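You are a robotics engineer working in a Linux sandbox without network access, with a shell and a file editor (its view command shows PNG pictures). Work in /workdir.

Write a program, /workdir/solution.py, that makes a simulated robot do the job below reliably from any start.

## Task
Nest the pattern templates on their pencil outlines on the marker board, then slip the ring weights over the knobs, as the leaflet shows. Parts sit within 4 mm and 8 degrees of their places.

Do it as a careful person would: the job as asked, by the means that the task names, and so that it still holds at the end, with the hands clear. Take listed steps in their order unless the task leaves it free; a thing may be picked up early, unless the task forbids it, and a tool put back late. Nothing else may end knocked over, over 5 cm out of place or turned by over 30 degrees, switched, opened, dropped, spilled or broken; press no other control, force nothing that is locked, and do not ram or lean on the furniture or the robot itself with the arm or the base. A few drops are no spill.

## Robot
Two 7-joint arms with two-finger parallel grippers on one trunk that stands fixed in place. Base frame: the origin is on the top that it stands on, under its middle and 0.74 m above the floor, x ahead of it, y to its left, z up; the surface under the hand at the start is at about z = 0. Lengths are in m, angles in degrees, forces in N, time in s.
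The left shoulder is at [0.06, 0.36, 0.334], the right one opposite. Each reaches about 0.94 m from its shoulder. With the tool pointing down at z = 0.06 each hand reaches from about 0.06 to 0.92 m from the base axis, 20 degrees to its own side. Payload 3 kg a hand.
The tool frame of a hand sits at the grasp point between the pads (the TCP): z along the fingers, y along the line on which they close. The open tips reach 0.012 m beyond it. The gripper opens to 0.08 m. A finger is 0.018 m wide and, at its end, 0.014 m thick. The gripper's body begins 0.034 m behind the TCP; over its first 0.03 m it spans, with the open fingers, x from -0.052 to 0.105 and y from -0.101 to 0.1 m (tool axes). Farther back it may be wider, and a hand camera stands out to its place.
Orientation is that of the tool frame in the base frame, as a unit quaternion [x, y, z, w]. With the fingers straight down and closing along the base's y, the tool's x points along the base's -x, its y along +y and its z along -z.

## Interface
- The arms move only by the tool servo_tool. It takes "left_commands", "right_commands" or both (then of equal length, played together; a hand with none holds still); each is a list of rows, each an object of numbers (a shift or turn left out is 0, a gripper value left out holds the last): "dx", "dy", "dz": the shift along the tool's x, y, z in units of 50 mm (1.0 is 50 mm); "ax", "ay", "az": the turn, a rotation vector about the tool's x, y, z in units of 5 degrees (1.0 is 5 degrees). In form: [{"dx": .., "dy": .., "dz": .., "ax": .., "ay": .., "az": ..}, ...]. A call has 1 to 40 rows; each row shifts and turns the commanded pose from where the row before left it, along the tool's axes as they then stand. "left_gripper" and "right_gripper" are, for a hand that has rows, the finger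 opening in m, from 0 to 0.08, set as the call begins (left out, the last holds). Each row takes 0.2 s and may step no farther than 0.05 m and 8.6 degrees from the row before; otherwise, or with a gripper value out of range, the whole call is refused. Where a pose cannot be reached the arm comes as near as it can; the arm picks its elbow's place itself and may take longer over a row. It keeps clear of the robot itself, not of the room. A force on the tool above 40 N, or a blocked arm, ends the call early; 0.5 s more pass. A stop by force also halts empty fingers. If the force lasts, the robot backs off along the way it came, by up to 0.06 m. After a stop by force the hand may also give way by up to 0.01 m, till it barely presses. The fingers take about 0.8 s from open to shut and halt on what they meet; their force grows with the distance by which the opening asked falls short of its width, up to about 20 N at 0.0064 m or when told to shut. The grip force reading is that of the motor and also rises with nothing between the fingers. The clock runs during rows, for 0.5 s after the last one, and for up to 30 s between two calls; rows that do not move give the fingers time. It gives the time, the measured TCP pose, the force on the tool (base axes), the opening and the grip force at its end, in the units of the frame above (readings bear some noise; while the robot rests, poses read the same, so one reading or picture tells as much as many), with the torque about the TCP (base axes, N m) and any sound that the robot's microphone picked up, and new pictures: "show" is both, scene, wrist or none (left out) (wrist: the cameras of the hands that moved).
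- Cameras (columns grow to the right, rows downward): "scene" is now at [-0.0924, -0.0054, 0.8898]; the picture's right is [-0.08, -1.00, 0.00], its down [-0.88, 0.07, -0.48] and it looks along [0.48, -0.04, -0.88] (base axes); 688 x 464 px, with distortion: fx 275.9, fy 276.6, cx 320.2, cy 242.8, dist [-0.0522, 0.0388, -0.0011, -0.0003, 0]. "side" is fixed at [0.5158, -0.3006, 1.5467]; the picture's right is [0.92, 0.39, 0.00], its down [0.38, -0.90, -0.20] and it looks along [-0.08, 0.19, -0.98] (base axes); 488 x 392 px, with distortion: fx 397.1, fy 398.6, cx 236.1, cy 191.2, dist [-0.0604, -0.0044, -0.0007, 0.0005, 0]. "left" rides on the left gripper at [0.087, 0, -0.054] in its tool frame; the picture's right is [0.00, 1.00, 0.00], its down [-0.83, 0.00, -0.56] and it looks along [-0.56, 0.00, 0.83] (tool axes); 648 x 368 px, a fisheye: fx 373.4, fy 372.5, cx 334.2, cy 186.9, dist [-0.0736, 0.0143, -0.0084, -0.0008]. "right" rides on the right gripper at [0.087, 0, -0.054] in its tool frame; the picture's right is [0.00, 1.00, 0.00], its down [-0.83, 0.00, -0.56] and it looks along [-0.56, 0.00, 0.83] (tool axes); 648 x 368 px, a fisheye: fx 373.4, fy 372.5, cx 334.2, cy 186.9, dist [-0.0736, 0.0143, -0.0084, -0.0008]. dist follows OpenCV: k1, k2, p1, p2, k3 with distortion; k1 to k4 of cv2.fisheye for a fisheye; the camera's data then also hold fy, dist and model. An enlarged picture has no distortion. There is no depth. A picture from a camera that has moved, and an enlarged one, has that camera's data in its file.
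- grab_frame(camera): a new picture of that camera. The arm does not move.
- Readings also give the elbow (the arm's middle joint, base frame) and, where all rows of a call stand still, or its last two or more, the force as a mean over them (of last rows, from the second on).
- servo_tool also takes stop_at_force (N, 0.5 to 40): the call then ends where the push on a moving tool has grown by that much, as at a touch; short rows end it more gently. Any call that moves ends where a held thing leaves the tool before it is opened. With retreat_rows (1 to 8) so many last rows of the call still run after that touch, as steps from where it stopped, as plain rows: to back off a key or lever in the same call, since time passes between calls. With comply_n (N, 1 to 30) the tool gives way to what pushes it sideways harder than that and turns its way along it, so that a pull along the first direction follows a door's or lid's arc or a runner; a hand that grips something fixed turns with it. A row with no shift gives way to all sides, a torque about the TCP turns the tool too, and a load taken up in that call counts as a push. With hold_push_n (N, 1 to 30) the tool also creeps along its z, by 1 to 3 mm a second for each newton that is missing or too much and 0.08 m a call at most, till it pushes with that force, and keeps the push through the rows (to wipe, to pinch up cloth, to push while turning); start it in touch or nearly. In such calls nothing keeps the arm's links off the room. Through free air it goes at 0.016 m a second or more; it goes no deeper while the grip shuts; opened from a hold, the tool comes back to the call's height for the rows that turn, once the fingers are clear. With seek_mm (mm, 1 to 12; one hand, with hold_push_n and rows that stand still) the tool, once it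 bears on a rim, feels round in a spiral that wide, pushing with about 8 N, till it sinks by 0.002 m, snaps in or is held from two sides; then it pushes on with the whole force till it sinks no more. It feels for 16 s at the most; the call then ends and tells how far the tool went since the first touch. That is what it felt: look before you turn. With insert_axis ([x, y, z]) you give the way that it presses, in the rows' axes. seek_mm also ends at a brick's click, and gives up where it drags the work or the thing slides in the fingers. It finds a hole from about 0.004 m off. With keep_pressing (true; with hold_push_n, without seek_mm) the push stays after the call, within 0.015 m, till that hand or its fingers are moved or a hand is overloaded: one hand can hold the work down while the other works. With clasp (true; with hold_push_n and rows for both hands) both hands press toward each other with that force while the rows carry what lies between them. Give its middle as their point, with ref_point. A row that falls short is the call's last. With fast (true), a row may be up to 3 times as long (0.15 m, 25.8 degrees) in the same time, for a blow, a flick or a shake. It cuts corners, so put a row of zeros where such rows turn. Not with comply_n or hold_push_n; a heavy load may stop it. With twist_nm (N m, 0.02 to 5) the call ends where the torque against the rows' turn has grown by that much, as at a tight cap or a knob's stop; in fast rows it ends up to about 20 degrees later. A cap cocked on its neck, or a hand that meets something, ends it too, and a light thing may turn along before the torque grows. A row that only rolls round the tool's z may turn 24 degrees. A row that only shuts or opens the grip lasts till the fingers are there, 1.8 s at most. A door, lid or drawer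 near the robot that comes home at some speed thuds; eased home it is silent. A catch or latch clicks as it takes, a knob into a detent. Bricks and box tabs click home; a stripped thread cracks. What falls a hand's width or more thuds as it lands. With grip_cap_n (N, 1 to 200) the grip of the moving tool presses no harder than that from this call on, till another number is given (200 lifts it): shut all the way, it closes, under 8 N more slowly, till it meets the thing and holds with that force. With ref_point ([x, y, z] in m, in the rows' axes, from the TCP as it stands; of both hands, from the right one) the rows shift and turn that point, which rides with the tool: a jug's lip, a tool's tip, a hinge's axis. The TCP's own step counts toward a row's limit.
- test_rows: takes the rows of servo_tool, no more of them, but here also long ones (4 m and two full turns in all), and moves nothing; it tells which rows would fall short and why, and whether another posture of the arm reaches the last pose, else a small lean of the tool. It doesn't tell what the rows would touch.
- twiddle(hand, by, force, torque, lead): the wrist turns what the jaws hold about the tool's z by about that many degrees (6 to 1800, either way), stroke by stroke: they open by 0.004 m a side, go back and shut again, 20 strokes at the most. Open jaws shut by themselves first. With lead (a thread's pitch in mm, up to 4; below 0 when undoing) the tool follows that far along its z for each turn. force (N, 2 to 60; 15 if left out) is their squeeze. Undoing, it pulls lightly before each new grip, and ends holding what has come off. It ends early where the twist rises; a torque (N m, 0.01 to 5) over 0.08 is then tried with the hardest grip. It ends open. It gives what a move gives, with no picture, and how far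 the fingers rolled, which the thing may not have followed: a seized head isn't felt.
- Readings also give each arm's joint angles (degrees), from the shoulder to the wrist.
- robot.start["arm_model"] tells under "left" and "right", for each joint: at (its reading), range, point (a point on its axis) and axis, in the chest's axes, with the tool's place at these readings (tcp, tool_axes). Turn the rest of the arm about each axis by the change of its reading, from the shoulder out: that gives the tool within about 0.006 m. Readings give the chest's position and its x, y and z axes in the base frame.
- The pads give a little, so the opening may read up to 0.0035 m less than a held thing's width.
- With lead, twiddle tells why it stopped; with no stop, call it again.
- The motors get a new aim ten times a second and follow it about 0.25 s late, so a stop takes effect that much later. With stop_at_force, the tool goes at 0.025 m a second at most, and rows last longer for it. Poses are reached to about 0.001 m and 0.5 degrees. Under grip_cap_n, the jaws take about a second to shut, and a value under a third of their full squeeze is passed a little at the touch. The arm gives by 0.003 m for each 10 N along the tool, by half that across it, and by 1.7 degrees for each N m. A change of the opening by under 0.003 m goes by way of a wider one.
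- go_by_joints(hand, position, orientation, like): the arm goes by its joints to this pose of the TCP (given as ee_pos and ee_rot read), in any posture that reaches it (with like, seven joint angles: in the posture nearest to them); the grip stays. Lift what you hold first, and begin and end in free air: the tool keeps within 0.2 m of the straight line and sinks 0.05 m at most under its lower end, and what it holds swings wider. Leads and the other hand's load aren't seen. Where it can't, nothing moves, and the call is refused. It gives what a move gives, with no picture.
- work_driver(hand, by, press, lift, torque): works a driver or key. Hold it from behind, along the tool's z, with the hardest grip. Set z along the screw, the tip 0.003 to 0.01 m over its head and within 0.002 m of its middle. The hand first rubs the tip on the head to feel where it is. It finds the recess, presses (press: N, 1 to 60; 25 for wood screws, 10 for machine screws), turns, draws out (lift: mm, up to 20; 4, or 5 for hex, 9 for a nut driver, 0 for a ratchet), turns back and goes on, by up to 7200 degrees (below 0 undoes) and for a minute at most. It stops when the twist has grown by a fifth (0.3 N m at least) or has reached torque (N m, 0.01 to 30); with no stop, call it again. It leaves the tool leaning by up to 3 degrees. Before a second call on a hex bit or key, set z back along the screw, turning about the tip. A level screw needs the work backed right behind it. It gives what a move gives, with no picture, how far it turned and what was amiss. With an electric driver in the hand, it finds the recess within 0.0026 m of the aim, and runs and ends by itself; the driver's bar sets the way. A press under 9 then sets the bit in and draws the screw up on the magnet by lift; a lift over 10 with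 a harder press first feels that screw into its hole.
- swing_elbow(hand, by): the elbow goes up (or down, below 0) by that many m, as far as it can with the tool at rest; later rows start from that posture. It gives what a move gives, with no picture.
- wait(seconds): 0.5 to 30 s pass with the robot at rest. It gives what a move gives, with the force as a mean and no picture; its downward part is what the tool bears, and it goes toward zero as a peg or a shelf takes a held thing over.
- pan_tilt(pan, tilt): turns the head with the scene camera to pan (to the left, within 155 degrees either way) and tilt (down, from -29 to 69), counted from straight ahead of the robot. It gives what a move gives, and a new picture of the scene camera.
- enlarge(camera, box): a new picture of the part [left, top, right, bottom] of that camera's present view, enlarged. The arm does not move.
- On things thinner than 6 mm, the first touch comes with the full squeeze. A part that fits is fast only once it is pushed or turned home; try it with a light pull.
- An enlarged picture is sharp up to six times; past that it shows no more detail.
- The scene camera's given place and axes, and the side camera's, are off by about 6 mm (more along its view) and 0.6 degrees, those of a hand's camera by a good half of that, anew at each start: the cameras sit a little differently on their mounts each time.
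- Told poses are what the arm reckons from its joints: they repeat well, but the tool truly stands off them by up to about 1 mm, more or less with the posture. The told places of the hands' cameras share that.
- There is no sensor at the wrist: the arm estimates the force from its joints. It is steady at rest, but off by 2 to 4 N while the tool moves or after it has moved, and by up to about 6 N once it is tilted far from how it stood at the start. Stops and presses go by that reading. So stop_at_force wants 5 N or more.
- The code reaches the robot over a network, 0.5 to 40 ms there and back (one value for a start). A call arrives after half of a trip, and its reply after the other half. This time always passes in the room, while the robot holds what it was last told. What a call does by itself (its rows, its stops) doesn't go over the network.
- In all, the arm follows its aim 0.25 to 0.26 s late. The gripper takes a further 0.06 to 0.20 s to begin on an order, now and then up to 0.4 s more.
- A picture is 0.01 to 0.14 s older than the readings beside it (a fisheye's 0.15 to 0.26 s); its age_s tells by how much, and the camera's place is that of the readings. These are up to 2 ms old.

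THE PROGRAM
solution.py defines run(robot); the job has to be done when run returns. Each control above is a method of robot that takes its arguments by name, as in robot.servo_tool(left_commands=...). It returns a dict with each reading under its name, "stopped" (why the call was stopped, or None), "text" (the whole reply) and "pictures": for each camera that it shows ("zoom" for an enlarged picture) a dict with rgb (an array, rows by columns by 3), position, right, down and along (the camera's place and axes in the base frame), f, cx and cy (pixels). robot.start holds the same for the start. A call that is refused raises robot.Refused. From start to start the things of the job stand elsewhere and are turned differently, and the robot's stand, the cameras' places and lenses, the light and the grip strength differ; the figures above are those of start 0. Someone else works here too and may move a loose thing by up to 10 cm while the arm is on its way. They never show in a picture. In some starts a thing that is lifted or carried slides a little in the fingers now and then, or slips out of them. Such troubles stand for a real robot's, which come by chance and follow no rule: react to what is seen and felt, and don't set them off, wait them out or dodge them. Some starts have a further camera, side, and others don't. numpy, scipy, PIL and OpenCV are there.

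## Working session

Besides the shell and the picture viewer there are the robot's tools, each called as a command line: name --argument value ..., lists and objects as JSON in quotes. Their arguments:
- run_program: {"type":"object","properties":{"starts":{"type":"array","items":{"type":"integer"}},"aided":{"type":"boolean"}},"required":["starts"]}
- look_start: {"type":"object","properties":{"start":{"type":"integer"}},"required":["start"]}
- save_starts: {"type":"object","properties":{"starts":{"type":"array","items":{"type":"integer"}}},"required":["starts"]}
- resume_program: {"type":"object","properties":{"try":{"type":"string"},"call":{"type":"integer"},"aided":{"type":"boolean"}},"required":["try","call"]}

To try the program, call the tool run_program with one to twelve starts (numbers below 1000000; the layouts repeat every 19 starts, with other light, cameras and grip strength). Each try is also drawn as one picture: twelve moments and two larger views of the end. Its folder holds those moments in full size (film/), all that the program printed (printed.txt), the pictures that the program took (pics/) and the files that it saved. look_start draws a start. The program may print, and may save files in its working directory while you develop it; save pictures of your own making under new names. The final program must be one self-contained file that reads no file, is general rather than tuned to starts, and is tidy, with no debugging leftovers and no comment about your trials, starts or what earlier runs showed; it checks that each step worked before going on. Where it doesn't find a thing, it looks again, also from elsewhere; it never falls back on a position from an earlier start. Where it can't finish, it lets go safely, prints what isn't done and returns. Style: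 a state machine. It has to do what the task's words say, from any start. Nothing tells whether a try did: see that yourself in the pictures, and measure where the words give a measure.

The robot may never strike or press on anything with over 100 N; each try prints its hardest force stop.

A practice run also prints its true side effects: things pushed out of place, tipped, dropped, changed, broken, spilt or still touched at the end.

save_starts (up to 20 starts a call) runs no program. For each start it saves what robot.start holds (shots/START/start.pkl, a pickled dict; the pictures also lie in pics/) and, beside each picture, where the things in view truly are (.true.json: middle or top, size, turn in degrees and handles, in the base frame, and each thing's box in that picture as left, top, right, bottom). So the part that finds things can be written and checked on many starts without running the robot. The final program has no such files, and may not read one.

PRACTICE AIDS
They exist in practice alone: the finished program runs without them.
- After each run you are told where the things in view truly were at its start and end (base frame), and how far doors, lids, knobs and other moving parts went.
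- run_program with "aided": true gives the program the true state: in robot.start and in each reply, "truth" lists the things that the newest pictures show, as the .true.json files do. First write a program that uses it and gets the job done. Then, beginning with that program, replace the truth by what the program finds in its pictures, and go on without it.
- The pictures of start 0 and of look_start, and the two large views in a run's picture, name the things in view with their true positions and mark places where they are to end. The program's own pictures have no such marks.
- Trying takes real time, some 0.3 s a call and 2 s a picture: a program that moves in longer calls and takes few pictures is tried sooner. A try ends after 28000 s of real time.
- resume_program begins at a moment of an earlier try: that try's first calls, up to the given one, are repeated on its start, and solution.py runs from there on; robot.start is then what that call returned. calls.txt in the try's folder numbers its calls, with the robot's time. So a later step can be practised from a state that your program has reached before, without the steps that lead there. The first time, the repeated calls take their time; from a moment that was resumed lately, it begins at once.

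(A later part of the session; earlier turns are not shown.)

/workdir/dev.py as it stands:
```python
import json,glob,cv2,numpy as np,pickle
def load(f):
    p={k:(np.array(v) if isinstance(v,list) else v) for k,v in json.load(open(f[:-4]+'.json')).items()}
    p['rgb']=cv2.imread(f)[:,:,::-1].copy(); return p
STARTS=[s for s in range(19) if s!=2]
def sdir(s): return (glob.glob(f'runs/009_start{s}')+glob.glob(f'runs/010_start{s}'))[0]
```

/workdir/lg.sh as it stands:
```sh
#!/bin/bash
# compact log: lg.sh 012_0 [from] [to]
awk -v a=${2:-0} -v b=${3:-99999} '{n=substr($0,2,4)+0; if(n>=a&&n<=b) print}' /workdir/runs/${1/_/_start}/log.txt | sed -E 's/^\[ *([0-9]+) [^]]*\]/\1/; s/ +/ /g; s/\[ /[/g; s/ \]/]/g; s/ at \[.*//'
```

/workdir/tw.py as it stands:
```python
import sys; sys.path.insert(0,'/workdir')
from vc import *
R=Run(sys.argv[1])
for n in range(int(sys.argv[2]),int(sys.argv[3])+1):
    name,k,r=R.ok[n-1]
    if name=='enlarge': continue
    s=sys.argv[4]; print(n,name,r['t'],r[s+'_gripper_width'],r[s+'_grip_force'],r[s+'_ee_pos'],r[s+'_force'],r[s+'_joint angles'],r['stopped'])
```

run_program --starts '[1007,2008,3009,4010,5011,6012,7013,8014,9015,10016,11017,12018]'

```text
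start 1007: the program ran to its end; ended at 722 s after 449 calls; force stops 0; side effects: none; picture: runs/025_start1007/film.png
truly, at the start (base frame, m): marker board middle [0.334, 0.011, 0.007], turned 165.0 degrees; pocket flap template middle [0.634, 0.416, 0.015], turned 94.0 degrees; pocket flap template middle [0.275, 0.268, 0.021], turned 90.0 degrees; diamond gusset template middle [0.271, -0.285, 0.021], turned -4.0 degrees; vent gusset template middle [0.177, -0.43, 0.015], turned 125.0 degrees; vent gusset template middle [0.276, -0.423, 0.021], turned 57.0 degrees; pocket flap template middle [0.362, 0.422, 0.021], turned 90.0 degrees; pocket flap template middle [0.362, 0.268, 0.021], turned -90.0 degrees; cuff template middle [0.368, -0.272, 0.021], turned -90.0 degrees; zip guard template middle [0.587, -0.449, 0.015], turned 87.0 degrees; placket template middle [0.457, -0.268, 0.021], turned -90.0 degrees; sleeve tab template middle [0.4, -0.544, 0.015], turned -161.0 degrees; ring weight middle [0.453, 0.459, 0.013], turned -90.0 degrees; ring weight middle [0.267, 0.449, 0.013], turned -86.0 degrees; ring weight middle [0.464, 0.56, 0.007], turned -76.0 degrees; ring weight middle [0.452, 0.371, 0.013], turned 1.0 degrees
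truly, at the end (base frame, m): marker board middle [0.334, 0.011, 0.007], turned 165.0 degrees; pocket flap template middle [0.421, 0.073, 0.024], turned -15.0 degrees; pocket flap template middle [0.273, 0.049, 0.024], turned 166.0 degrees; diamond gusset template middle [0.347, 0.061, 0.024], turned 165.0 degrees; vent gusset template middle [0.229, 0.093, 0.024], turned 166.0 degrees; vent gusset template middle [0.466, 0.03, 0.024], turned -14.0 degrees; pocket flap template middle [0.406, 0.014, 0.024], turned 165.0 degrees; pocket flap template middle [0.289, 0.108, 0.024], turned -15.0 degrees; cuff template middle [0.368, -0.039, 0.024], turned 166.0 degrees; zip guard template middle [0.237, -0.005, 0.024], turned 165.0 degrees; placket template middle [0.361, -0.091, 0.024], turned 166.0 degrees; sleeve tab template middle [0.236, -0.058, 0.024], turned 165.0 degrees; ring weight middle [0.289, 0.109, 0.02], turned 165.0 degrees; ring weight middle [0.272, 0.05, 0.02], turned 179.0 degrees; ring weight middle [0.406, 0.015, 0.02], turned -141.0 degrees; ring weight middle [0.421, 0.073, 0.02], turned -64.0 degrees
All parts are in place.

start 2008: the program ran to its end; ended at 669 s after 419 calls; force stops 0; side effects: none; picture: runs/025_start2008/film.png
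truly, at the start (base frame, m): marker board middle [0.353, -0.095, 0.007], turned -87.0 degrees; pocket flap template middle [0.262, 0.33, 0.021], turned -91.0 degrees; pocket flap template middle [0.259, 0.176, 0.021], turned 89.0 degrees; diamond gusset template middle [0.284, -0.497, 0.021], turned 170.0 degrees; vent gusset template middle [0.123, -0.466, 0.015], turned -155.0 degrees; vent gusset template middle [0.341, -0.661, 0.015], turned 96.0 degrees; pocket flap template middle [0.349, 0.328, 0.021], turned 89.0 degrees; pocket flap template middle [0.346, 0.174, 0.021], turned -91.0 degrees; cuff template middle [0.368, -0.372, 0.021], turned -90.0 degrees; zip guard template middle [0.368, -0.533, 0.021], turned -90.0 degrees; placket template middle [0.457, -0.368, 0.021], turned -90.0 degrees; sleeve tab template middle [0.573, -0.566, 0.015], turned -52.0 degrees; ring weight middle [0.596, 0.426, 0.007], turned -6.0 degrees; ring weight middle [0.654, 0.217, 0.007], turned 171.0 degrees; ring weight middle [0.317, 0.478, 0.007], turned 16.0 degrees; ring weight middle [0.428, 0.308, 0.013], turned -89.0 degrees
truly, at the end (base frame, m): marker board middle [0.353, -0.095, 0.007], turned -87.0 degrees; pocket flap template middle [0.335, -0.164, 0.024], turned -87.0 degrees; pocket flap template middle [0.268, -0.03, 0.024], turned 92.0 degrees; diamond gusset template middle [0.302, -0.097, 0.024], turned -87.0 degrees; vent gusset template middle [0.307, -0.22, 0.024], turned -88.0 degrees; vent gusset template middle [0.295, 0.024, 0.024], turned 93.0 degrees; pocket flap template middle [0.329, -0.027, 0.024], turned -87.0 degrees; pocket flap template middle [0.274, -0.167, 0.024], turned 92.0 degrees; cuff template middle [0.392, -0.046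, 0.024], turned -87.0 degrees; zip guard template middle [0.397, -0.184, 0.024], turned -87.0 degrees; placket template middle [0.443, -0.04, 0.024], turned -87.0 degrees; sleeve tab template middle [0.449, -0.168, 0.024], turned -87.0 degrees; ring weight middle [0.275, -0.167, 0.02], turned -93.0 degrees; ring weight middle [0.329, -0.028, 0.02], turned 33.0 degrees; ring weight middle [0.336, -0.165, 0.02], turned 98.0 degrees; ring weight middle [0.268, -0.03, 0.02], turned -126.0 degrees
All parts are in place.

start 3009: the program ran to its end; ended at 676 s after 416 calls; force stops 0; side effects: none; picture: runs/025_start3009/film.png
truly, at the start (base frame, m): marker board middle [0.337, 0.166, 0.007], turned -92.0 degrees; pocket flap template middle [0.225, 0.572, 0.021], turned -90.0 degrees; pocket flap template middle [0.087, 0.54, 0.015], turned -87.0 degrees; diamond gusset template middle [0.11, -0.066, 0.015], turned 143.0 degrees; vent gusset template middle [0.198, -0.181, 0.021], turned -50.0 degrees; vent gusset template middle [0.525, -0.376, 0.015], turned 111.0 degrees; pocket flap template middle [0.312, 0.572, 0.021], turned 90.0 degrees; pocket flap template middle [0.388, 0.449, 0.021], turned 89.0 degrees; cuff template middle [0.318, -0.122, 0.021], turned -90.0 degrees; zip guard template middle [0.314, -0.297, 0.021], turned 176.0 degrees; placket template middle [0.407, -0.118, 0.021], turned -90.0 degrees; sleeve tab template middle [0.407, -0.272, 0.021], turned -90.0 degrees; ring weight middle [0.574, 0.575, 0.007], turned -25.0 degrees; ring weight middle [0.361, 0.721, 0.007], turned -140.0 degrees; ring weight middle [0.232, 0.4, 0.013], turned 130.0 degrees; ring weight middle [0.508, 0.464, 0.007], turned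 169.0 degrees
truly, at the end (base frame, m): marker board middle [0.337, 0.166, 0.007], turned -92.0 degrees; pocket flap template middle [0.318, 0.235, 0.024], turned -92.0 degrees; pocket flap template middle [0.313, 0.098, 0.024], turned -92.0 degrees; diamond gusset template middle [0.285, 0.167, 0.024], turned 89.0 degrees; vent gusset template middle [0.281, 0.045, 0.024], turned -92.0 degrees; vent gusset template middle [0.289, 0.29, 0.024], turned 89.0 degrees; pocket flap template middle [0.252, 0.1, 0.024], turned 88.0 degrees; pocket flap template middle [0.257, 0.237, 0.024], turned 88.0 degrees; cuff template middle [0.378, 0.21, 0.024], turned -92.0 degrees; zip guard template middle [0.374, 0.073, 0.024], turned -92.0 degrees; placket template middle [0.431, 0.214, 0.024], turned -92.0 degrees; sleeve tab template middle [0.426, 0.086, 0.024], turned -92.0 degrees; ring weight middle [0.252, 0.099, 0.02], turned 173.0 degrees; ring weight middle [0.313, 0.098, 0.02], turned -82.0 degrees; ring weight middle [0.318, 0.235, 0.02], turned 118.0 degrees; ring weight middle [0.256, 0.237, 0.02], turned 77.0 degrees
All parts are in place.

start 4010: the program ran to its end; ended at 748 s after 472 calls; force stops 0; side effects: none; picture: runs/025_start4010/film.png
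truly, at the start (base frame, m): marker board middle [0.355, -0.09, 0.007], turned -90.0 degrees; pocket flap template middle [0.275, 0.322, 0.021], turned -90.0 degrees; pocket flap template middle [0.194, 0.155, 0.015], turned 89.0 degrees; diamond gusset template middle [0.167, -0.208, 0.015], turned 9.0 degrees; vent gusset template middle [0.135, -0.605, 0.015], turned -70.0 degrees; vent gusset template middle [0.555, -0.496, 0.015], turned 27.0 degrees; pocket flap template middle [0.393, 0.357, 0.021], turned -175.0 degrees; pocket flap template middle [0.362, 0.168, 0.021], turned -90.0 degrees; cuff template middle [0.368, -0.372, 0.021], turned -90.0 degrees; zip guard template middle [0.358, -0.522, 0.021], turned -170.0 degrees; placket template middle [0.457, -0.368, 0.021], turned -90.0 degrees; sleeve tab template middle [0.457, -0.522, 0.021], turned -90.0 degrees; ring weight middle [0.435, 0.207, 0.013], turned -159.0 degrees; ring weight middle [0.521, 0.212, 0.007], turned 158.0 degrees; ring weight middle [0.641, 0.276, 0.007], turned -58.0 degrees; ring weight middle [0.287, 0.211, 0.013], turned -117.0 degrees
truly, at the end (base frame, m): marker board middle [0.355, -0.09, 0.007], turned -90.0 degrees; pocket flap template middle [0.334, -0.158, 0.024], turned -90.0 degrees; pocket flap template middle [0.334, -0.022, 0.024], turned -90.0 degrees; diamond gusset template middle [0.303, -0.09, 0.024], turned 0.0 degrees; vent gusset template middle [0.303, -0.212, 0.024], turned -90.0 degrees; vent gusset template middle [0.303, 0.032, 0.024], turned 90.0 degrees; pocket flap template middle [0.272, -0.021, 0.024], turned 90.0 degrees; pocket flap template middle [0.273, -0.159, 0.024], turned 90.0 degrees; cuff template middle [0.395, -0.045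, 0.024], turned -90.0 degrees; zip guard template middle [0.395, -0.182, 0.024], turned -90.0 degrees; placket template middle [0.447, -0.039, 0.024], turned -90.0 degrees; sleeve tab template middle [0.447, -0.167, 0.024], turned -90.0 degrees; ring weight middle [0.272, -0.021, 0.02], turned 171.0 degrees; ring weight middle [0.333, -0.158, 0.02], turned 126.0 degrees; ring weight middle [0.273, -0.159, 0.02], turned -118.0 degrees; ring weight middle [0.334, -0.021, 0.02], turned -137.0 degrees
CARRY: the left arm did not finish its move (stopped (left hand): the held thing left the tool; the commanded pose is now the measured one)
All parts are in place.

start 5011: the program ran to its end; ended at 835 s after 502 calls; force stops 0; side effects: none; picture: runs/025_start5011/film.png
truly, at the start (base frame, m): marker board middle [0.365, -0.093, 0.007], turned -89.0 degrees; pocket flap template middle [0.275, 0.322, 0.021], turned -90.0 degrees; pocket flap template middle [0.275, 0.168, 0.021], turned 90.0 degrees; diamond gusset template middle [0.408, -0.542, 0.021], turned -175.0 degrees; vent gusset template middle [0.139, -0.453, 0.015], turned 91.0 degrees; vent gusset template middle [0.166, -0.3, 0.015], turned 23.0 degrees; pocket flap template middle [0.362, 0.322, 0.021], turned 90.0 degrees; pocket flap template middle [0.156, 0.221, 0.015], turned 88.0 degrees; cuff template middle [0.368, -0.372, 0.021], turned -90.0 degrees; zip guard template middle [0.613, -0.404, 0.015], turned 30.0 degrees; placket template middle [0.457, -0.368, 0.021], turned -90.0 degrees; sleeve tab template middle [0.315, -0.642, 0.015], turned 171.0 degrees; ring weight middle [0.597, 0.205, 0.007], turned 127.0 degrees; ring weight middle [0.441, 0.189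, 0.013], turned -1.0 degrees; ring weight middle [0.371, 0.472, 0.007], turned 81.0 degrees; ring weight middle [0.149, 0.055, 0.007], turned 157.0 degrees
truly, at the end (base frame, m): marker board middle [0.365, -0.093, 0.007], turned -89.0 degrees; pocket flap template middle [0.343, -0.025, 0.024], turned -89.0 degrees; pocket flap template middle [0.281, -0.026, 0.024], turned 91.0 degrees; diamond gusset template middle [0.312, -0.094, 0.024], turned -88.0 degrees; vent gusset template middle [0.312, 0.028, 0.024], turned 92.0 degrees; vent gusset template middle [0.316, -0.216, 0.024], turned -89.0 degrees; pocket flap template middle [0.284, -0.162, 0.024], turned 91.0 degrees; pocket flap template middle [0.344, -0.161, 0.024], turned -89.0 degrees; cuff template middle [0.405, -0.046, 0.024], turned -89.0 degrees; zip guard template middle [0.407, -0.182, 0.024], turned -89.0 degrees; placket template middle [0.457, -0.039, 0.024], turned -89.0 degrees; sleeve tab template middle [0.458, -0.168, 0.024], turned -88.0 degrees; ring weight middle [0.284, -0.163, 0.02], turned 59.0 degrees; ring weight middle [0.281, -0.025, 0.02], turned -30.0 degrees; ring weight middle [0.405, -0.046, 0.02], turned 112.0 degrees; ring weight middle [0.343, -0.025, 0.02], turned 116.0 degrees
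APPROACH: it found no way there; nothing moved
APPROACH: the vent gusset is not where it was
All parts are in place.

start 6012: the program ran to its end; ended at 658 s after 426 calls; force stops 0; side effects: none; picture: runs/025_start6012/film.png
truly, at the start (base frame, m): marker board middle [0.361, -0.087, 0.007], turned -89.0 degrees; pocket flap template middle [0.275, 0.322, 0.021], turned -90.0 degrees; pocket flap template middle [0.336, 0.146, 0.021], turned 34.0 degrees; diamond gusset template middle [0.175, -0.197, 0.015], turned 177.0 degrees; vent gusset template middle [0.372, -0.651, 0.015], turned -11.0 degrees; vent gusset template middle [0.211, -0.591, 0.015], turned -134.0 degrees; pocket flap template middle [0.362, 0.322, 0.021], turned 90.0 degrees; pocket flap template middle [0.179, 0.002, 0.015], turned 89.0 degrees; cuff template middle [0.368, -0.372, 0.021], turned -90.0 degrees; zip guard template middle [0.558, -0.413, 0.015], turned 85.0 degrees; placket template middle [0.457, -0.368, 0.021], turned -90.0 degrees; sleeve tab template middle [0.571, -0.559, 0.015], turned 79.0 degrees; ring weight middle [0.165, 0.219, 0.007], turned -34.0 degrees; ring weight middle [0.605, 0.413, 0.007], turned -13.0 degrees; ring weight middle [0.513, 0.442, 0.007], turned 92.0 degrees; ring weight middle [0.462, 0.182, 0.013], turned 60.0 degrees
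truly, at the end (base frame, m): marker board middle [0.361, -0.087, 0.007], turned -89.0 degrees; pocket flap template middle [0.342, -0.156, 0.024], turned -89.0 degrees; pocket flap template middle [0.277, -0.021, 0.024], turned 91.0 degrees; diamond gusset template middle [0.309, -0.087, 0.024], turned 91.0 degrees; vent gusset template middle [0.306, 0.034, 0.024], turned 92.0 degrees; vent gusset template middle [0.313, -0.21, 0.024], turned -88.0 degrees; pocket flap template middle [0.338, -0.019, 0.024], turned -88.0 degrees; pocket flap template middle [0.28, -0.157, 0.024], turned 92.0 degrees; cuff template middle [0.4, -0.039, 0.024], turned -89.0 degrees; zip guard template middle [0.404, -0.176, 0.024], turned -89.0 degrees; placket template middle [0.452, -0.033, 0.024], turned -89.0 degrees; sleeve tab template middle [0.456, -0.161, 0.024], turned -88.0 degrees; ring weight middle [0.4, -0.039, 0.02], turned -2.0 degrees; ring weight middle [0.28, -0.157, 0.02], turned -92.0 degrees; ring weight middle [0.343, -0.156, 0.02], turned 13.0 degrees; ring weight middle [0.277, -0.021, 0.02], turned 10.0 degrees
All parts are in place.

start 7013: the program ran to its end; ended at 690 s after 449 calls; force stops 0; side effects: none; picture: runs/025_start7013/film.png
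truly, at the start (base frame, m): marker board middle [0.305, 0.06, 0.007], turned -90.0 degrees; pocket flap template middle [0.225, 0.472, 0.021], turned -90.0 degrees; pocket flap template middle [0.225, 0.318, 0.021], turned 90.0 degrees; diamond gusset template middle [0.116, -0.097, 0.015], turned -32.0 degrees; vent gusset template middle [0.513, -0.365, 0.015], turned 174.0 degrees; vent gusset template middle [0.212, -0.203, 0.021], turned 9.0 degrees; pocket flap template middle [0.312, 0.472, 0.021], turned 90.0 degrees; pocket flap template middle [0.335, 0.315, 0.021], turned 90.0 degrees; cuff template middle [0.318, -0.222, 0.021], turned -90.0 degrees; zip guard template middle [0.512, -0.207, 0.015], turned 178.0 degrees; placket template middle [0.407, -0.218, 0.021], turned -90.0 degrees; sleeve tab template middle [0.407, -0.372, 0.021], turned -90.0 degrees; ring weight middle [0.472, 0.425, 0.007], turned -115.0 degrees; ring weight middle [0.515, 0.348, 0.007], turned -33.0 degrees; ring weight middle [0.592, 0.457, 0.007], turned -166.0 degrees; ring weight middle [0.404, 0.352, 0.013], turned -92.0 degrees
truly, at the end (base frame, m): marker board middle [0.305, 0.06, 0.007], turned -90.0 degrees; pocket flap template middle [0.284, 0.128, 0.024], turned -90.0 degrees; pocket flap template middle [0.284, -0.009, 0.024], turned -90.0 degrees; diamond gusset template middle [0.253, 0.06, 0.024], turned -90.0 degrees; vent gusset template middle [0.253, 0.182, 0.024], turned 90.0 degrees; vent gusset template middle [0.253, -0.062, 0.024], turned -92.0 degrees; pocket flap template middle [0.223, -0.008, 0.024], turned 90.0 degrees; pocket flap template middle [0.222, 0.128, 0.024], turned 90.0 degrees; cuff template middle [0.345, 0.106, 0.024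], turned -90.0 degrees; zip guard template middle [0.345, -0.03, 0.024], turned -90.0 degrees; placket template middle [0.397, 0.111, 0.024], turned -90.0 degrees; sleeve tab template middle [0.397, -0.017, 0.024], turned -90.0 degrees; ring weight middle [0.284, 0.128, 0.02], turned -134.0 degrees; ring weight middle [0.223, -0.008, 0.02], turned -123.0 degrees; ring weight middle [0.284, -0.009, 0.02], turned 155.0 degrees; ring weight middle [0.222, 0.129, 0.02], turned -146.0 degrees
All parts are in place.

start 8014: the program ran to its end; ended at 730 s after 466 calls; force stops 0; side effects: none; picture: runs/025_start8014/film.png
truly, at the start (base frame, m): marker board middle [0.37, -0.087, 0.007], turned -89.0 degrees; pocket flap template middle [0.274, 0.352, 0.021], turned -98.0 degrees; pocket flap template middle [0.254, 0.199, 0.021], turned 82.0 degrees; diamond gusset template middle [0.203, -0.569, 0.015], turned -123.0 degrees; vent gusset template middle [0.269, -0.372, 0.021], turned -123.0 degrees; vent gusset template middle [0.174, -0.452, 0.015], turned -140.0 degrees; pocket flap template middle [0.36, 0.34, 0.021], turned 82.0 degrees; pocket flap template middle [0.34, 0.188, 0.021], turned -98.0 degrees; cuff template middle [0.146, -0.161, 0.015], turned 90.0 degrees; zip guard template middle [0.389, -0.53, 0.021], turned 96.0 degrees; placket template middle [0.403, -0.323, 0.021], turned 8.0 degrees; sleeve tab template middle [0.5, -0.645, 0.015], turned -16.0 degrees; ring weight middle [0.439, 0.322, 0.013], turned 93.0 degrees; ring weight middle [0.653, 0.266, 0.007], turned 92.0 degrees; ring weight middle [0.444, 0.154, 0.013], turned 49.0 degrees; ring weight middle [0.552, 0.18, 0.007], turned -92.0 degrees
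truly, at the end (base frame, m): marker board middle [0.37, -0.087, 0.007], turned -89.0 degrees; pocket flap template middle [0.35, -0.156, 0.024], turned -89.0 degrees; pocket flap template middle [0.348, -0.019, 0.024], turned -89.0 degrees; diamond gusset template middle [0.318, -0.088, 0.024], turned -89.0 degrees; vent gusset template middle [0.317, 0.034, 0.024], turned 91.0 degrees; vent gusset template middle [0.32, -0.21, 0.024], turned -90.0 degrees; pocket flap template middle [0.289, -0.157, 0.024], turned 91.0 degrees; pocket flap template middle [0.287, -0.02, 0.024], turned 91.0 degrees; cuff template middle [0.409, -0.041, 0.024], turned -89.0 degrees; zip guard template middle [0.411, -0.177, 0.024], turned -89.0 degrees; placket template middle [0.461, -0.035, 0.024], turned -90.0 degrees; sleeve tab template middle [0.463, -0.163, 0.024], turned -89.0 degrees; ring weight middle [0.286, -0.019, 0.02], turned 53.0 degrees; ring weight middle [0.289, -0.156, 0.02], turned 33.0 degrees; ring weight middle [0.35, -0.156, 0.02], turned 59.0 degrees; ring weight middle [0.348, -0.019, 0.02], turned -172.0 degrees
APPROACH: the ring weight is not where it was
All parts are in place.

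start 9015: the program ran to its end; ended at 781 s after 479 calls; force stops 0; side effects: none; picture: runs/025_start9015/film.png
truly, at the start (base frame, m): marker board middle [0.296, 0.154, 0.007], turned -90.0 degrees; pocket flap template middle [0.225, 0.418, 0.021], turned 90.0 degrees; diamond gusset template middle [0.271, -0.294, 0.021], turned 173.0 degrees; vent gusset template middle [0.245, -0.06, 0.021], turned -119.0 degrees; vent gusset template middle [0.391, -0.246, 0.021], turned -74.0 degrees; pocket flap template middle [0.574, 0.555, 0.015], turned -48.0 degrees; pocket flap template middle [0.312, 0.418, 0.021], turned -90.0 degrees; cuff template middle [0.318, -0.122, 0.021], turned -90.0 degrees; zip guard template middle [0.548, -0.205, 0.015], turned 92.0 degrees; placket template middle [0.407, -0.118, 0.021], turned -90.0 degrees; sleeve tab template middle [0.407, -0.365, 0.015], turned 179.0 degrees; ring weight middle [0.423, 0.467, 0.013], turned -157.0 degrees; ring weight middle [0.254, 0.533, 0.013], turned 52.0 degrees; ring weight middle [0.35, 0.706, 0.007], turned -102.0 degrees; ring weight middle [0.403, 0.381, 0.013], turned -90.0 degrees; ring weight middle [0.599, -0.084, 0.007], turned -7.0 degrees
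truly, at the end (base frame, m): marker board middle [0.296, 0.154, 0.007], turned -90.0 degrees; pocket flap template middle [0.274, 0.222, 0.024], turned -89.0 degrees; pocket flap template middle [0.274, 0.084, 0.024], turned -89.0 degrees; diamond gusset template middle [0.243, 0.153, 0.024], turned -179.0 degrees; vent gusset template middle [0.243, 0.275, 0.024], turned 90.0 degrees; vent gusset template middle [0.245, 0.031, 0.024], turned -90.0 degrees; pocket flap template middle [0.214, 0.084, 0.024], turned 91.0 degrees; pocket flap template middle [0.213, 0.221, 0.024], turned 90.0 degrees; cuff template middle [0.336, 0.199, 0.024], turned -90.0 degrees; zip guard template middle [0.336, 0.063, 0.024], turned -91.0 degrees; placket template middle [0.388, 0.205, 0.024], turned -90.0 degrees; sleeve tab template middle [0.389, 0.078, 0.024], turned -89.0 degrees; ring weight middle [0.214, 0.084, 0.02], turned 163.0 degrees; ring weight middle [0.213, 0.221, 0.02], turned -27.0 degrees; ring weight middle [0.273, 0.083, 0.02], turned -32.0 degrees; ring weight middle [0.273, 0.221, 0.02], turned 51.0 degrees
RELEASE: the pocket flap does not sit in its place
All parts are in place.

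start 10016: the program ran to its end; ended at 659 s after 417 calls; force stops 0; side effects: none; picture: runs/025_start10016/film.png
truly, at the start (base frame, m): marker board middle [0.343, -0.092, 0.007], turned -91.0 degrees; pocket flap template middle [0.275, 0.322, 0.021], turned -90.0 degrees; pocket flap template middle [0.275, 0.168, 0.021], turned 90.0 degrees; diamond gusset template middle [0.263, -0.395, 0.021], turned 50.0 degrees; vent gusset template middle [0.424, -0.561, 0.021], turned -67.0 degrees; vent gusset template middle [0.323, -0.519, 0.021], turned -155.0 degrees; pocket flap template middle [0.362, 0.322, 0.021], turned 90.0 degrees; pocket flap template middle [0.362, 0.168, 0.021], turned -90.0 degrees; cuff template middle [0.368, -0.372, 0.021], turned -90.0 degrees; zip guard template middle [0.314, -0.646, 0.015], turned -169.0 degrees; placket template middle [0.457, -0.368, 0.021], turned -90.0 degrees; sleeve tab template middle [0.654, -0.442, 0.015], turned 122.0 degrees; ring weight middle [0.414, 0.471, 0.007], turned 131.0 degrees; ring weight middle [0.111, 0.216, 0.007], turned -18.0 degrees; ring weight middle [0.438, 0.15, 0.013], turned 124.0 degrees; ring weight middle [0.557, 0.177, 0.007], turned -152.0 degrees
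truly, at the end (base frame, m): marker board middle [0.343, -0.092, 0.007], turned -91.0 degrees; pocket flap template middle [0.321, -0.16, 0.024], turned -91.0 degrees; pocket flap template middle [0.261, -0.022, 0.024], turned 90.0 degrees; diamond gusset template middle [0.291, -0.091, 0.024], turned 89.0 degrees; vent gusset template middle [0.292, 0.031, 0.024], turned 89.0 degrees; vent gusset template middle [0.29, -0.213, 0.024], turned -91.0 degrees; pocket flap template middle [0.322, -0.023, 0.024], turned -91.0 degrees; pocket flap template middle [0.26, -0.159, 0.024], turned 89.0 degrees; cuff template middle [0.383, -0.046, 0.024], turned -91.0 degrees; zip guard template middle [0.382, -0.182, 0.024], turned -91.0 degrees; placket template middle [0.435, -0.041, 0.024], turned -90.0 degrees; sleeve tab template middle [0.434, -0.17, 0.024], turned -90.0 degrees; ring weight middle [0.322, -0.024, 0.02], turned 51.0 degrees; ring weight middle [0.383, -0.046, 0.02], turned 22.0 degrees; ring weight middle [0.261, -0.022, 0.02], turned 114.0 degrees; ring weight middle [0.26, -0.159, 0.02], turned -162.0 degrees
All parts are in place.

start 11017: the program ran to its end; ended at 711 s after 466 calls; force stops 0; side effects: none; picture: runs/025_start11017/film.png
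truly, at the start (base frame, m): marker board middle [0.283, -0.004, 0.007], turned 176.0 degrees; pocket flap template middle [0.275, 0.422, 0.021], turned -90.0 degrees; pocket flap template middle [0.275, 0.268, 0.021], turned 90.0 degrees; diamond gusset template middle [0.156, -0.246, 0.015], turned 143.0 degrees; vent gusset template middle [0.297, -0.19, 0.021], turned 83.0 degrees; vent gusset template middle [0.625, -0.434, 0.015], turned -58.0 degrees; pocket flap template middle [0.362, 0.422, 0.021], turned 90.0 degrees; pocket flap template middle [0.362, 0.268, 0.021], turned -90.0 degrees; cuff template middle [0.368, -0.272, 0.021], turned -90.0 degrees; zip guard template middle [0.276, -0.535, 0.015], turned -30.0 degrees; placket template middle [0.457, -0.268, 0.021], turned -90.0 degrees; sleeve tab template middle [0.423, -0.515, 0.015], turned 179.0 degrees; ring weight middle [0.571, 0.289, 0.007], turned 2.0 degrees; ring weight middle [0.585, 0.541, 0.007], turned -169.0 degrees; ring weight middle [0.649, 0.44, 0.007], turned -171.0 degrees; ring weight middle [0.435, 0.321, 0.013], turned -108.0 degrees
truly, at the end (base frame, m): marker board middle [0.283, -0.004, 0.007], turned 176.0 degrees; pocket flap template middle [0.216, 0.022, 0.024], turned 176.0 degrees; pocket flap template middle [0.352, 0.013, 0.024], turned 176.0 degrees; diamond gusset template middle [0.286, 0.047, 0.024], turned 175.0 degrees; vent gusset template middle [0.164, 0.056, 0.024], turned 176.0 degrees; vent gusset template middle [0.408, 0.04, 0.024], turned -4.0 degrees; pocket flap template middle [0.22, 0.082, 0.024], turned -5.0 degrees; pocket flap template middle [0.356, 0.074, 0.024], turned -4.0 degrees; cuff template middle [0.326, -0.048, 0.024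], turned 176.0 degrees; zip guard template middle [0.189, -0.038, 0.024], turned 176.0 degrees; placket template middle [0.327, -0.1, 0.024], turned 176.0 degrees; sleeve tab template middle [0.199, -0.091, 0.024], turned 176.0 degrees; ring weight middle [0.221, 0.082, 0.02], turned -108.0 degrees; ring weight middle [0.216, 0.021, 0.02], turned 178.0 degrees; ring weight middle [0.352, 0.012, 0.02], turned 115.0 degrees; ring weight middle [0.357, 0.074, 0.02], turned -142.0 degrees
GRASP: the cuff is not in the fingers
All parts are in place.

start 12018: the program ran to its end; ended at 691 s after 441 calls; force stops 0; side effects: none; picture: runs/025_start12018/film.png
truly, at the start (base frame, m): marker board middle [0.342, -0.09, 0.007], turned -90.0 degrees; pocket flap template middle [0.266, 0.319, 0.021], turned -89.0 degrees; pocket flap template middle [0.268, 0.165, 0.021], turned 91.0 degrees; diamond gusset template middle [0.387, -0.352, 0.021], turned 78.0 degrees; vent gusset template middle [0.283, -0.287, 0.021], turned -60.0 degrees; vent gusset template middle [0.208, -0.637, 0.015], turned 121.0 degrees; pocket flap template middle [0.352, 0.321, 0.021], turned 91.0 degrees; pocket flap template middle [0.355, 0.167, 0.021], turned -89.0 degrees; cuff template middle [0.174, -0.47, 0.015], turned 109.0 degrees; zip guard template middle [0.316, -0.512, 0.021], turned -142.0 degrees; placket template middle [0.457, -0.368, 0.021], turned -90.0 degrees; sleeve tab template middle [0.457, -0.522, 0.021], turned -90.0 degrees; ring weight middle [0.568, 0.237, 0.007], turned -76.0 degrees; ring weight middle [0.541, 0.374, 0.007], turned -57.0 degrees; ring weight middle [0.456, 0.151, 0.013], turned -145.0 degrees; ring weight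 middle [0.601, 0.14, 0.007], turned -19.0 degrees
truly, at the end (base frame, m): marker board middle [0.342, -0.09, 0.007], turned -90.0 degrees; pocket flap template middle [0.32, -0.159, 0.024], turned -90.0 degrees; pocket flap template middle [0.26, -0.021, 0.024], turned 90.0 degrees; diamond gusset template middle [0.29, -0.09, 0.024], turned 90.0 degrees; vent gusset template middle [0.291, 0.032, 0.024], turned 90.0 degrees; vent gusset template middle [0.289, -0.212, 0.024], turned -90.0 degrees; pocket flap template middle [0.321, -0.022, 0.024], turned -90.0 degrees; pocket flap template middle [0.259, -0.158, 0.024], turned 90.0 degrees; cuff template middle [0.382, -0.045, 0.024], turned -90.0 degrees; zip guard template middle [0.382, -0.18, 0.024], turned -90.0 degrees; placket template middle [0.434, -0.039, 0.024], turned -90.0 degrees; sleeve tab template middle [0.434, -0.167, 0.024], turned -90.0 degrees; ring weight middle [0.26, -0.021, 0.02], turned -116.0 degrees; ring weight middle [0.321, -0.022, 0.02], turned -67.0 degrees; ring weight middle [0.259, -0.158, 0.02], turned 175.0 degrees; ring weight middle [0.382, -0.044, 0.02], turned -128.0 degrees
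APPROACH: the vent gusset is not where it was
All parts are in place.
```

```bash
cd /workdir && cp core.py keep/core_025.py; ./lg.sh 025_9015 | grep -B16 -A42 "PRINT [A-Z_]*:" | grep -v " go " | cut -c1-150; echo; ./lg.sh 025_11017 | grep -B8 -A22 "PRINT [A-Z_]*:" | grep -v " go "| cut -c1-170
```

```text
90 measure v90 pocket flap [1.0, 0.38] face 0.97 c 1.00 d [1.04 0.06 -0.] [-0. 0. -0.13]
90 GRASP
93 CARRY
95 SET_DOWN
97 load v97 sup 0.98 d [0.13 -0.02 0.01] [-0. -0.01 -0.25]
97 board v97 sup 0.98 d [0.86 -0.63 -0.01] [0.01 -0.02 -0.17]
97 LOAD vs goal [1.08 -0.53 43.95] [0.15 -0.02 0.02] misfit 1.23 w 12.7 F -1.4
101 load v101 sup 0.98 d [0.01 -0.01 -0.02] [-0. 0.01 -0.04]
101 board v101 sup 0.84 d [0.13 0.33 -0.37] [0.08 -0.2 -0.13]
101 LOAD vs goal [0.3 0.64 1.12] [0.23 -0.16 0.11] misfit 0.83 w 12.7 F 0.4
103 SETTLE True 4 [-0.23 -0.27 0.94] [0.17 -0.11 0.11] h 0.2
103 RELEASE
107 board v107 sup 0.87 d [-0.06 -0. -0.38] [0.03 -0.2 0.01]
107 SEAT pocket flap [1.0] face 1.00 False
107 PRINT RELEASE: the pocket flap does not sit in its place
107 RECOVER
109 SURVEY
118 board v118 sup 0.96 d [-1.46 0.94 -0.97] [0.14 0.14 0.3]
118 board [295.42 153.1 0.] [0. 0. -89.98] leaflet [470. 178. 0.] [0. 0. 0.] table [694. 776.] 2
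118 FIND_PARTS
122 recognise v122 tan [210.5 207.5] 0.85 ('pocket flap', '[210.5 221. 3.] [0. 0. 90.]')
122 measure v122 pocket flap [1.0, 0.47] face 1.00 c 1.00 d [2.52 -1.91 5.8] [0. -0. 0.25]
124 recognise v124 tan [400.5 295.] 0.43 ('placket', '[337.5 289. 3.] [0. 0. 180.]')
124 SEEK v124 sup 0.46 d [0.01 -3.94 -0.] [-0. 0.01 -0.04]
124 SEEK v124 sup 0.44 d [1.51 -10.78 -1.3] [-25.09 6.84 3.1]
124 measure v124 placket [0.51, 0.45] face -1.00 NONE
128 recognise v128 tan [403. 15.] 0.58 ('placket', '[346. -3. 3.] [0. 0. 0.]')
128 SEEK v128 sup 0.71 d [0. 0.01 0.] [0. 0. 0.]
128 SEEK v128 sup 0.78 d [1.04 0.58 -2.34] [1.97 3.71 -1.44]
128 measure v128 placket [0.7, 0.72] face -1.00 NONE
130 recognise v130 black [-42. 52.5] 0.20 ('ring weight', '[-45. 36.5 3.] [0. 0. 0.]')
130 LOOSE 16 ['cuff', 'diam', 'plac', 'pock', 'pock', 'pock', 'pock', 'ring', 'ring', 'ring', 'ring', 'ring', 'slee', 'vent', 'vent', 'zip ']
130 EXAMINE
130 CHOOSE
130 PLAN pocket flap right cost 2.57 lean -12 from [212.41 223.52 8.8] to [212.89 221.57] slot [50. 33. 24. 121. -10. 21. -43.]
130 APPROACH
135 measure v135 pocket flap [1.0, 0.45] face 1.00 c 1.00 d [-2.36 -1.08 -0.] [-0. 0. 0.39]
135 GRASP
138 CARRY
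139 SET_DOWN
141 load v141 sup 0.92 d [-0.01 0.08 -0.04] [-0.01 0.03 0.03]
141 board v141 sup 1.00 d [-0.33 0.5 -0.13] [0.06 -0.01 0.32]
141 LOAD vs goal [-0.41 -0.36 43.69] [0.14 -0.04 -0.12] misfit 0.61 w 13.0 F -2.1
145 load v145 sup 1.00 d [-0.08 -0.02 -0.04] [0. -0.01 -0.15]
145 board v145 sup 1.00 d [-0.08 -0.1 -0.15] [0.14 -0. -0.06]
145 LOAD vs goal [0.47 -0.34 0.87] [0.18 -0.04 0.31] misfit 0.85 w 13.0 F 0.1
148 arrival [-1.01 -0.21 0.24] [-0.26 0.08 -0.09]
149 SETTLE True 6 [-0.54 0.17 0.31] [0.13 -0.05 -0.2] h -0.0
149 RELEASE
153 board v153 sup 0.94 d [-0.09 0.18 -0.12] [-0.01 -0.06 0.18]
153 SEAT pocket flap [1.0] face 1.00 [-0.23 0.16 0.] [0. -0. -0.29] misfit 0.56
153 CHOOSE

262 PLAN cuff left cost 1.08 lean 12 from [368.72 -271.29 6.] to [325.88 -48.94] slot [60. 45. 3. 91. 14. 42. 90.]
262 APPROACH
270 measure v270 cuff [1.0, 0.87] face 1.00 c 1.00 d [0.62 -1.06 -0.] [-0. 0. 0.59]
270 GRASP
273 PRINT GRASP: the cuff is not in the fingers
273 RECOVER
276 SURVEY
285 board v285 sup 0.93 d [-3.06 -3.54 1.09] [-0.07 -0.02 0.08]
285 board [283.42 -5.21 0.] [0. 0. 175.17] leaflet [525.96 -4. 0.] [0. 0. 0.62] table [748.85 626.83] 2
285 FIND_PARTS
289 recognise v289 orange [214.41 17.62] 0.32 ('vent gusset', '[209.41 9.62 3.] [0. 0. 132.]')
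293 recognise v293 blue [371.91 -219.88] 0.98 ('cuff', '[367.41 -270.88 3.] [0. 0. -96.]')
293 measure v293 cuff [1.0, 0.85] face 1.00 c 1.00 d [-0.33 0.39 3.] [0. 0. 1.16]
295 recognise v295 tan [409.41 -127.38] 0.41 ('placket', '[343.41 -115.38 3.] [0. 0. 174.]')
295 SEEK v295 sup 0.46 d [0.04 3.55 0.01] [-0.01 0.01 -0.14]
295 SEEK v295 sup 0.51 d [1.6 8.28 3.19] [9.77 3.38 -1.7]
295 measure v295 placket [0.49, 0.44] face -1.00 NONE
297 recognise v297 tan [144.41 -102.38] 0.42 ('placket', '[210.41 -103.88 3.] [0. 0. -6.]')
297 SEEK v297 sup 0.49 d [-0.01 -0.04 0.] [0. -0. -0.03]
297 SEEK v297 sup 0.49 d [1.14 -1.02 0.25] [2.63 -0.38 -0.21]
297 measure v297 placket [0.51, 0.41] face -1.00 NONE
297 LOOSE 8 ['cuff', 'plac', 'ring', 'ring', 'ring', 'ring', 'ring', 'slee']
297 EXAMINE
297 CHOOSE
297 INSPECT
```

```bash
cd /workdir && python3 tw.py 025_9015 91 106 left | cut -c1-190; ./lg.sh 025_9015 | grep PLAN | head -2; python3 tw.py 025_11017 268 276 left | cut -c1-190; python3 vc.py 025_9015 101 107 128 025_11017 270
```

```text
91 servo_tool 154.7 0.0239 0.0 [0.3124, 0.4181, 0.0279] [4.6, 0.7, 1.7] [-7.8, 20.4, -20.1, 154.5, 52.6, 56.4, 1.0] None
92 servo_tool 156.2 0.0127 44.1 [0.3124, 0.4182, 0.0279] [4.6, 0.7, 1.7] [-7.8, 20.4, -20.1, 154.5, 52.6, 56.4, 1.0] None
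93 servo_tool 158.2 0.0127 44.2 [0.312, 0.4181, 0.0741] [3.6, 2.0, 1.3] [-6.9, 9.4, -23.3, 158.2, 44.6, 58.8, 8.9] None
94 go_by_joints 161.1 0.0127 44.2 [0.2044, 0.2095, 0.0836] [1.0, -1.5, -1.9] [52.8, 3.8, 8.6, 162.8, -25.9, 58.5, -5.8] None
95 go_by_joints 162.0 0.0127 43.7 [0.2134, 0.222, 0.0744] [0.3, -2.5, -1.2] [52.5, 4.9, 8.1, 164.7, -34.5, 55.9, -7.6] None
96 wait 163.1 0.0127 44.0 [0.2134, 0.222, 0.0746] [0.4, -2.5, -1.4] [52.5, 4.9, 8.1, 164.6, -34.4, 55.9, -7.6] None
98 servo_tool 165.4 0.0127 44.3 [0.2128, 0.2208, 0.0404] [0.6, -2.2, 0.3] [58.6, 13.3, 1.2, 162.3, -37.6, 50.6, -3.5] None
99 servo_tool 166.9 0.0127 44.0 [0.2127, 0.2213, 0.031] [0.2, -1.3, 0.3] [58.6, 15.6, 0.9, 161.7, -38.7, 49.3, -2.3] None
100 wait 167.9 0.0127 43.9 [0.2127, 0.2213, 0.0311] [0.2, -1.2, 0.4] [58.6, 15.6, 0.9, 161.7, -38.7, 49.3, -2.3] None
102 servo_tool 168.9 0.0127 43.9 [0.2125, 0.2203, 0.0312] [0.3, -0.9, 0.2] [58.8, 15.7, 0.9, 161.6, -38.9, 49.4, -1.6] None
103 servo_tool 169.6 0.0127 44.2 [0.2136, 0.2208, 0.0309] [0.3, -0.8, -0.6] [58.5, 15.7, 0.8, 161.5, -38.8, 49.3, -2.4] None
104 servo_tool 171.0 0.0239 0.0 [0.2137, 0.2208, 0.0309] [0.1, -0.9, -0.3] [58.5, 15.7, 0.8, 161.5, -38.8, 49.3, -2.4] None
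105 servo_tool 172.3 0.0239 0.1 [0.2135, 0.2209, 0.0745] [0.7, -2.0, -1.7] [58.1, 4.8, 2.7, 164.6, -33.9, 55.6, -8.0] None
106 wait 173.3 0.0239 0.0 [0.2135, 0.221, 0.0743] [0.5, -2.3, -1.8] [58.2, 5.0, 2.7, 164.5, -33.9, 55.7, -8.0] None
86 PLAN pocket flap left cost 5.21 lean 47 from [312.24 419.29 6.] to [213.24 221.63] slot [-6. 9. -25. 158. 45. 59. 9.]
130 PLAN pocket flap right cost 2.57 lean -12 from [212.41 223.52 8.8] to [212.89 221.57] slot [50. 33. 24. 121. -10. 21. -43.]
268 go_by_joints 406.5 0.0242 0.1 [0.3682, -0.2717, 0.073] [-0.9, -1.6, -1.6] [59.1, 45.5, 3.6, 91.0, 13.8, 42.1, 90.7] None
269 wait 407.5 0.0242 0.0 [0.3687, -0.2715, 0.0734] [-0.8, -1.5, -1.2] [59.0, 45.5, 3.6, 91.1, 13.9, 42.0, 90.5] None
271 servo_tool 410.1 0.0242 0.1 [0.3678, -0.2717, 0.0266] [1.0, -1.1, -1.0] [59.1, 50.8, 3.9, 89.2, 14.3, 38.4, 90.1] None
272 servo_tool 411.4 0.013 38.7 [0.3678, -0.2716, 0.0263] [1.1, -1.0, -1.0] [59.0, 50.9, 3.9, 89.2, 14.3, 38.4, 90.1] None
273 servo_tool 413.4 0.0 28.0 [0.3674, -0.2715, 0.0731] [1.5, -1.0, -1.8] [59.2, 45.4, 3.6, 91.3, 14.0, 41.8, 91.1] None
274 wait 414.9 0.0 28.1 [0.3676, -0.2716, 0.0732] [1.7, -0.9, -1.6] [59.2, 45.4, 3.6, 91.3, 14.0, 41.8, 91.1] None
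275 servo_tool 416.6 0.024 0.0 [0.3676, -0.2716, 0.0732] [1.4, -0.8, -1.4] [59.2, 45.4, 3.6, 91.3, 14.0, 41.8, 91.1] None
276 wait 418.1 0.024 0.1 [0.3676, -0.2716, 0.0732] [1.2, -0.5, -1.2] [59.2, 45.4, 3.6, 91.3, 14.0, 41.8, 91.1] None
101 part 0.98 49 49 [212.64 221.4    9.19   0.15   0.04  90.12]
101 board 0.84 74 88 [295.81 152.59  -0.37   0.08  -0.2  -89.99]
107 board 0.87 116 128 [295.59 152.91  -0.38   0.03  -0.2  -89.98]
107 part 1.0 42 42 [214.24 221.84   8.13  -0.03   0.2   91.26]
128 seek 0.78 67 82 [338.97  -0.28   0.66   1.97   3.71 178.57]
270 part 1.0 81 81 [ 367.65 -271.9     6.     -0.      0.    -90.19]
```

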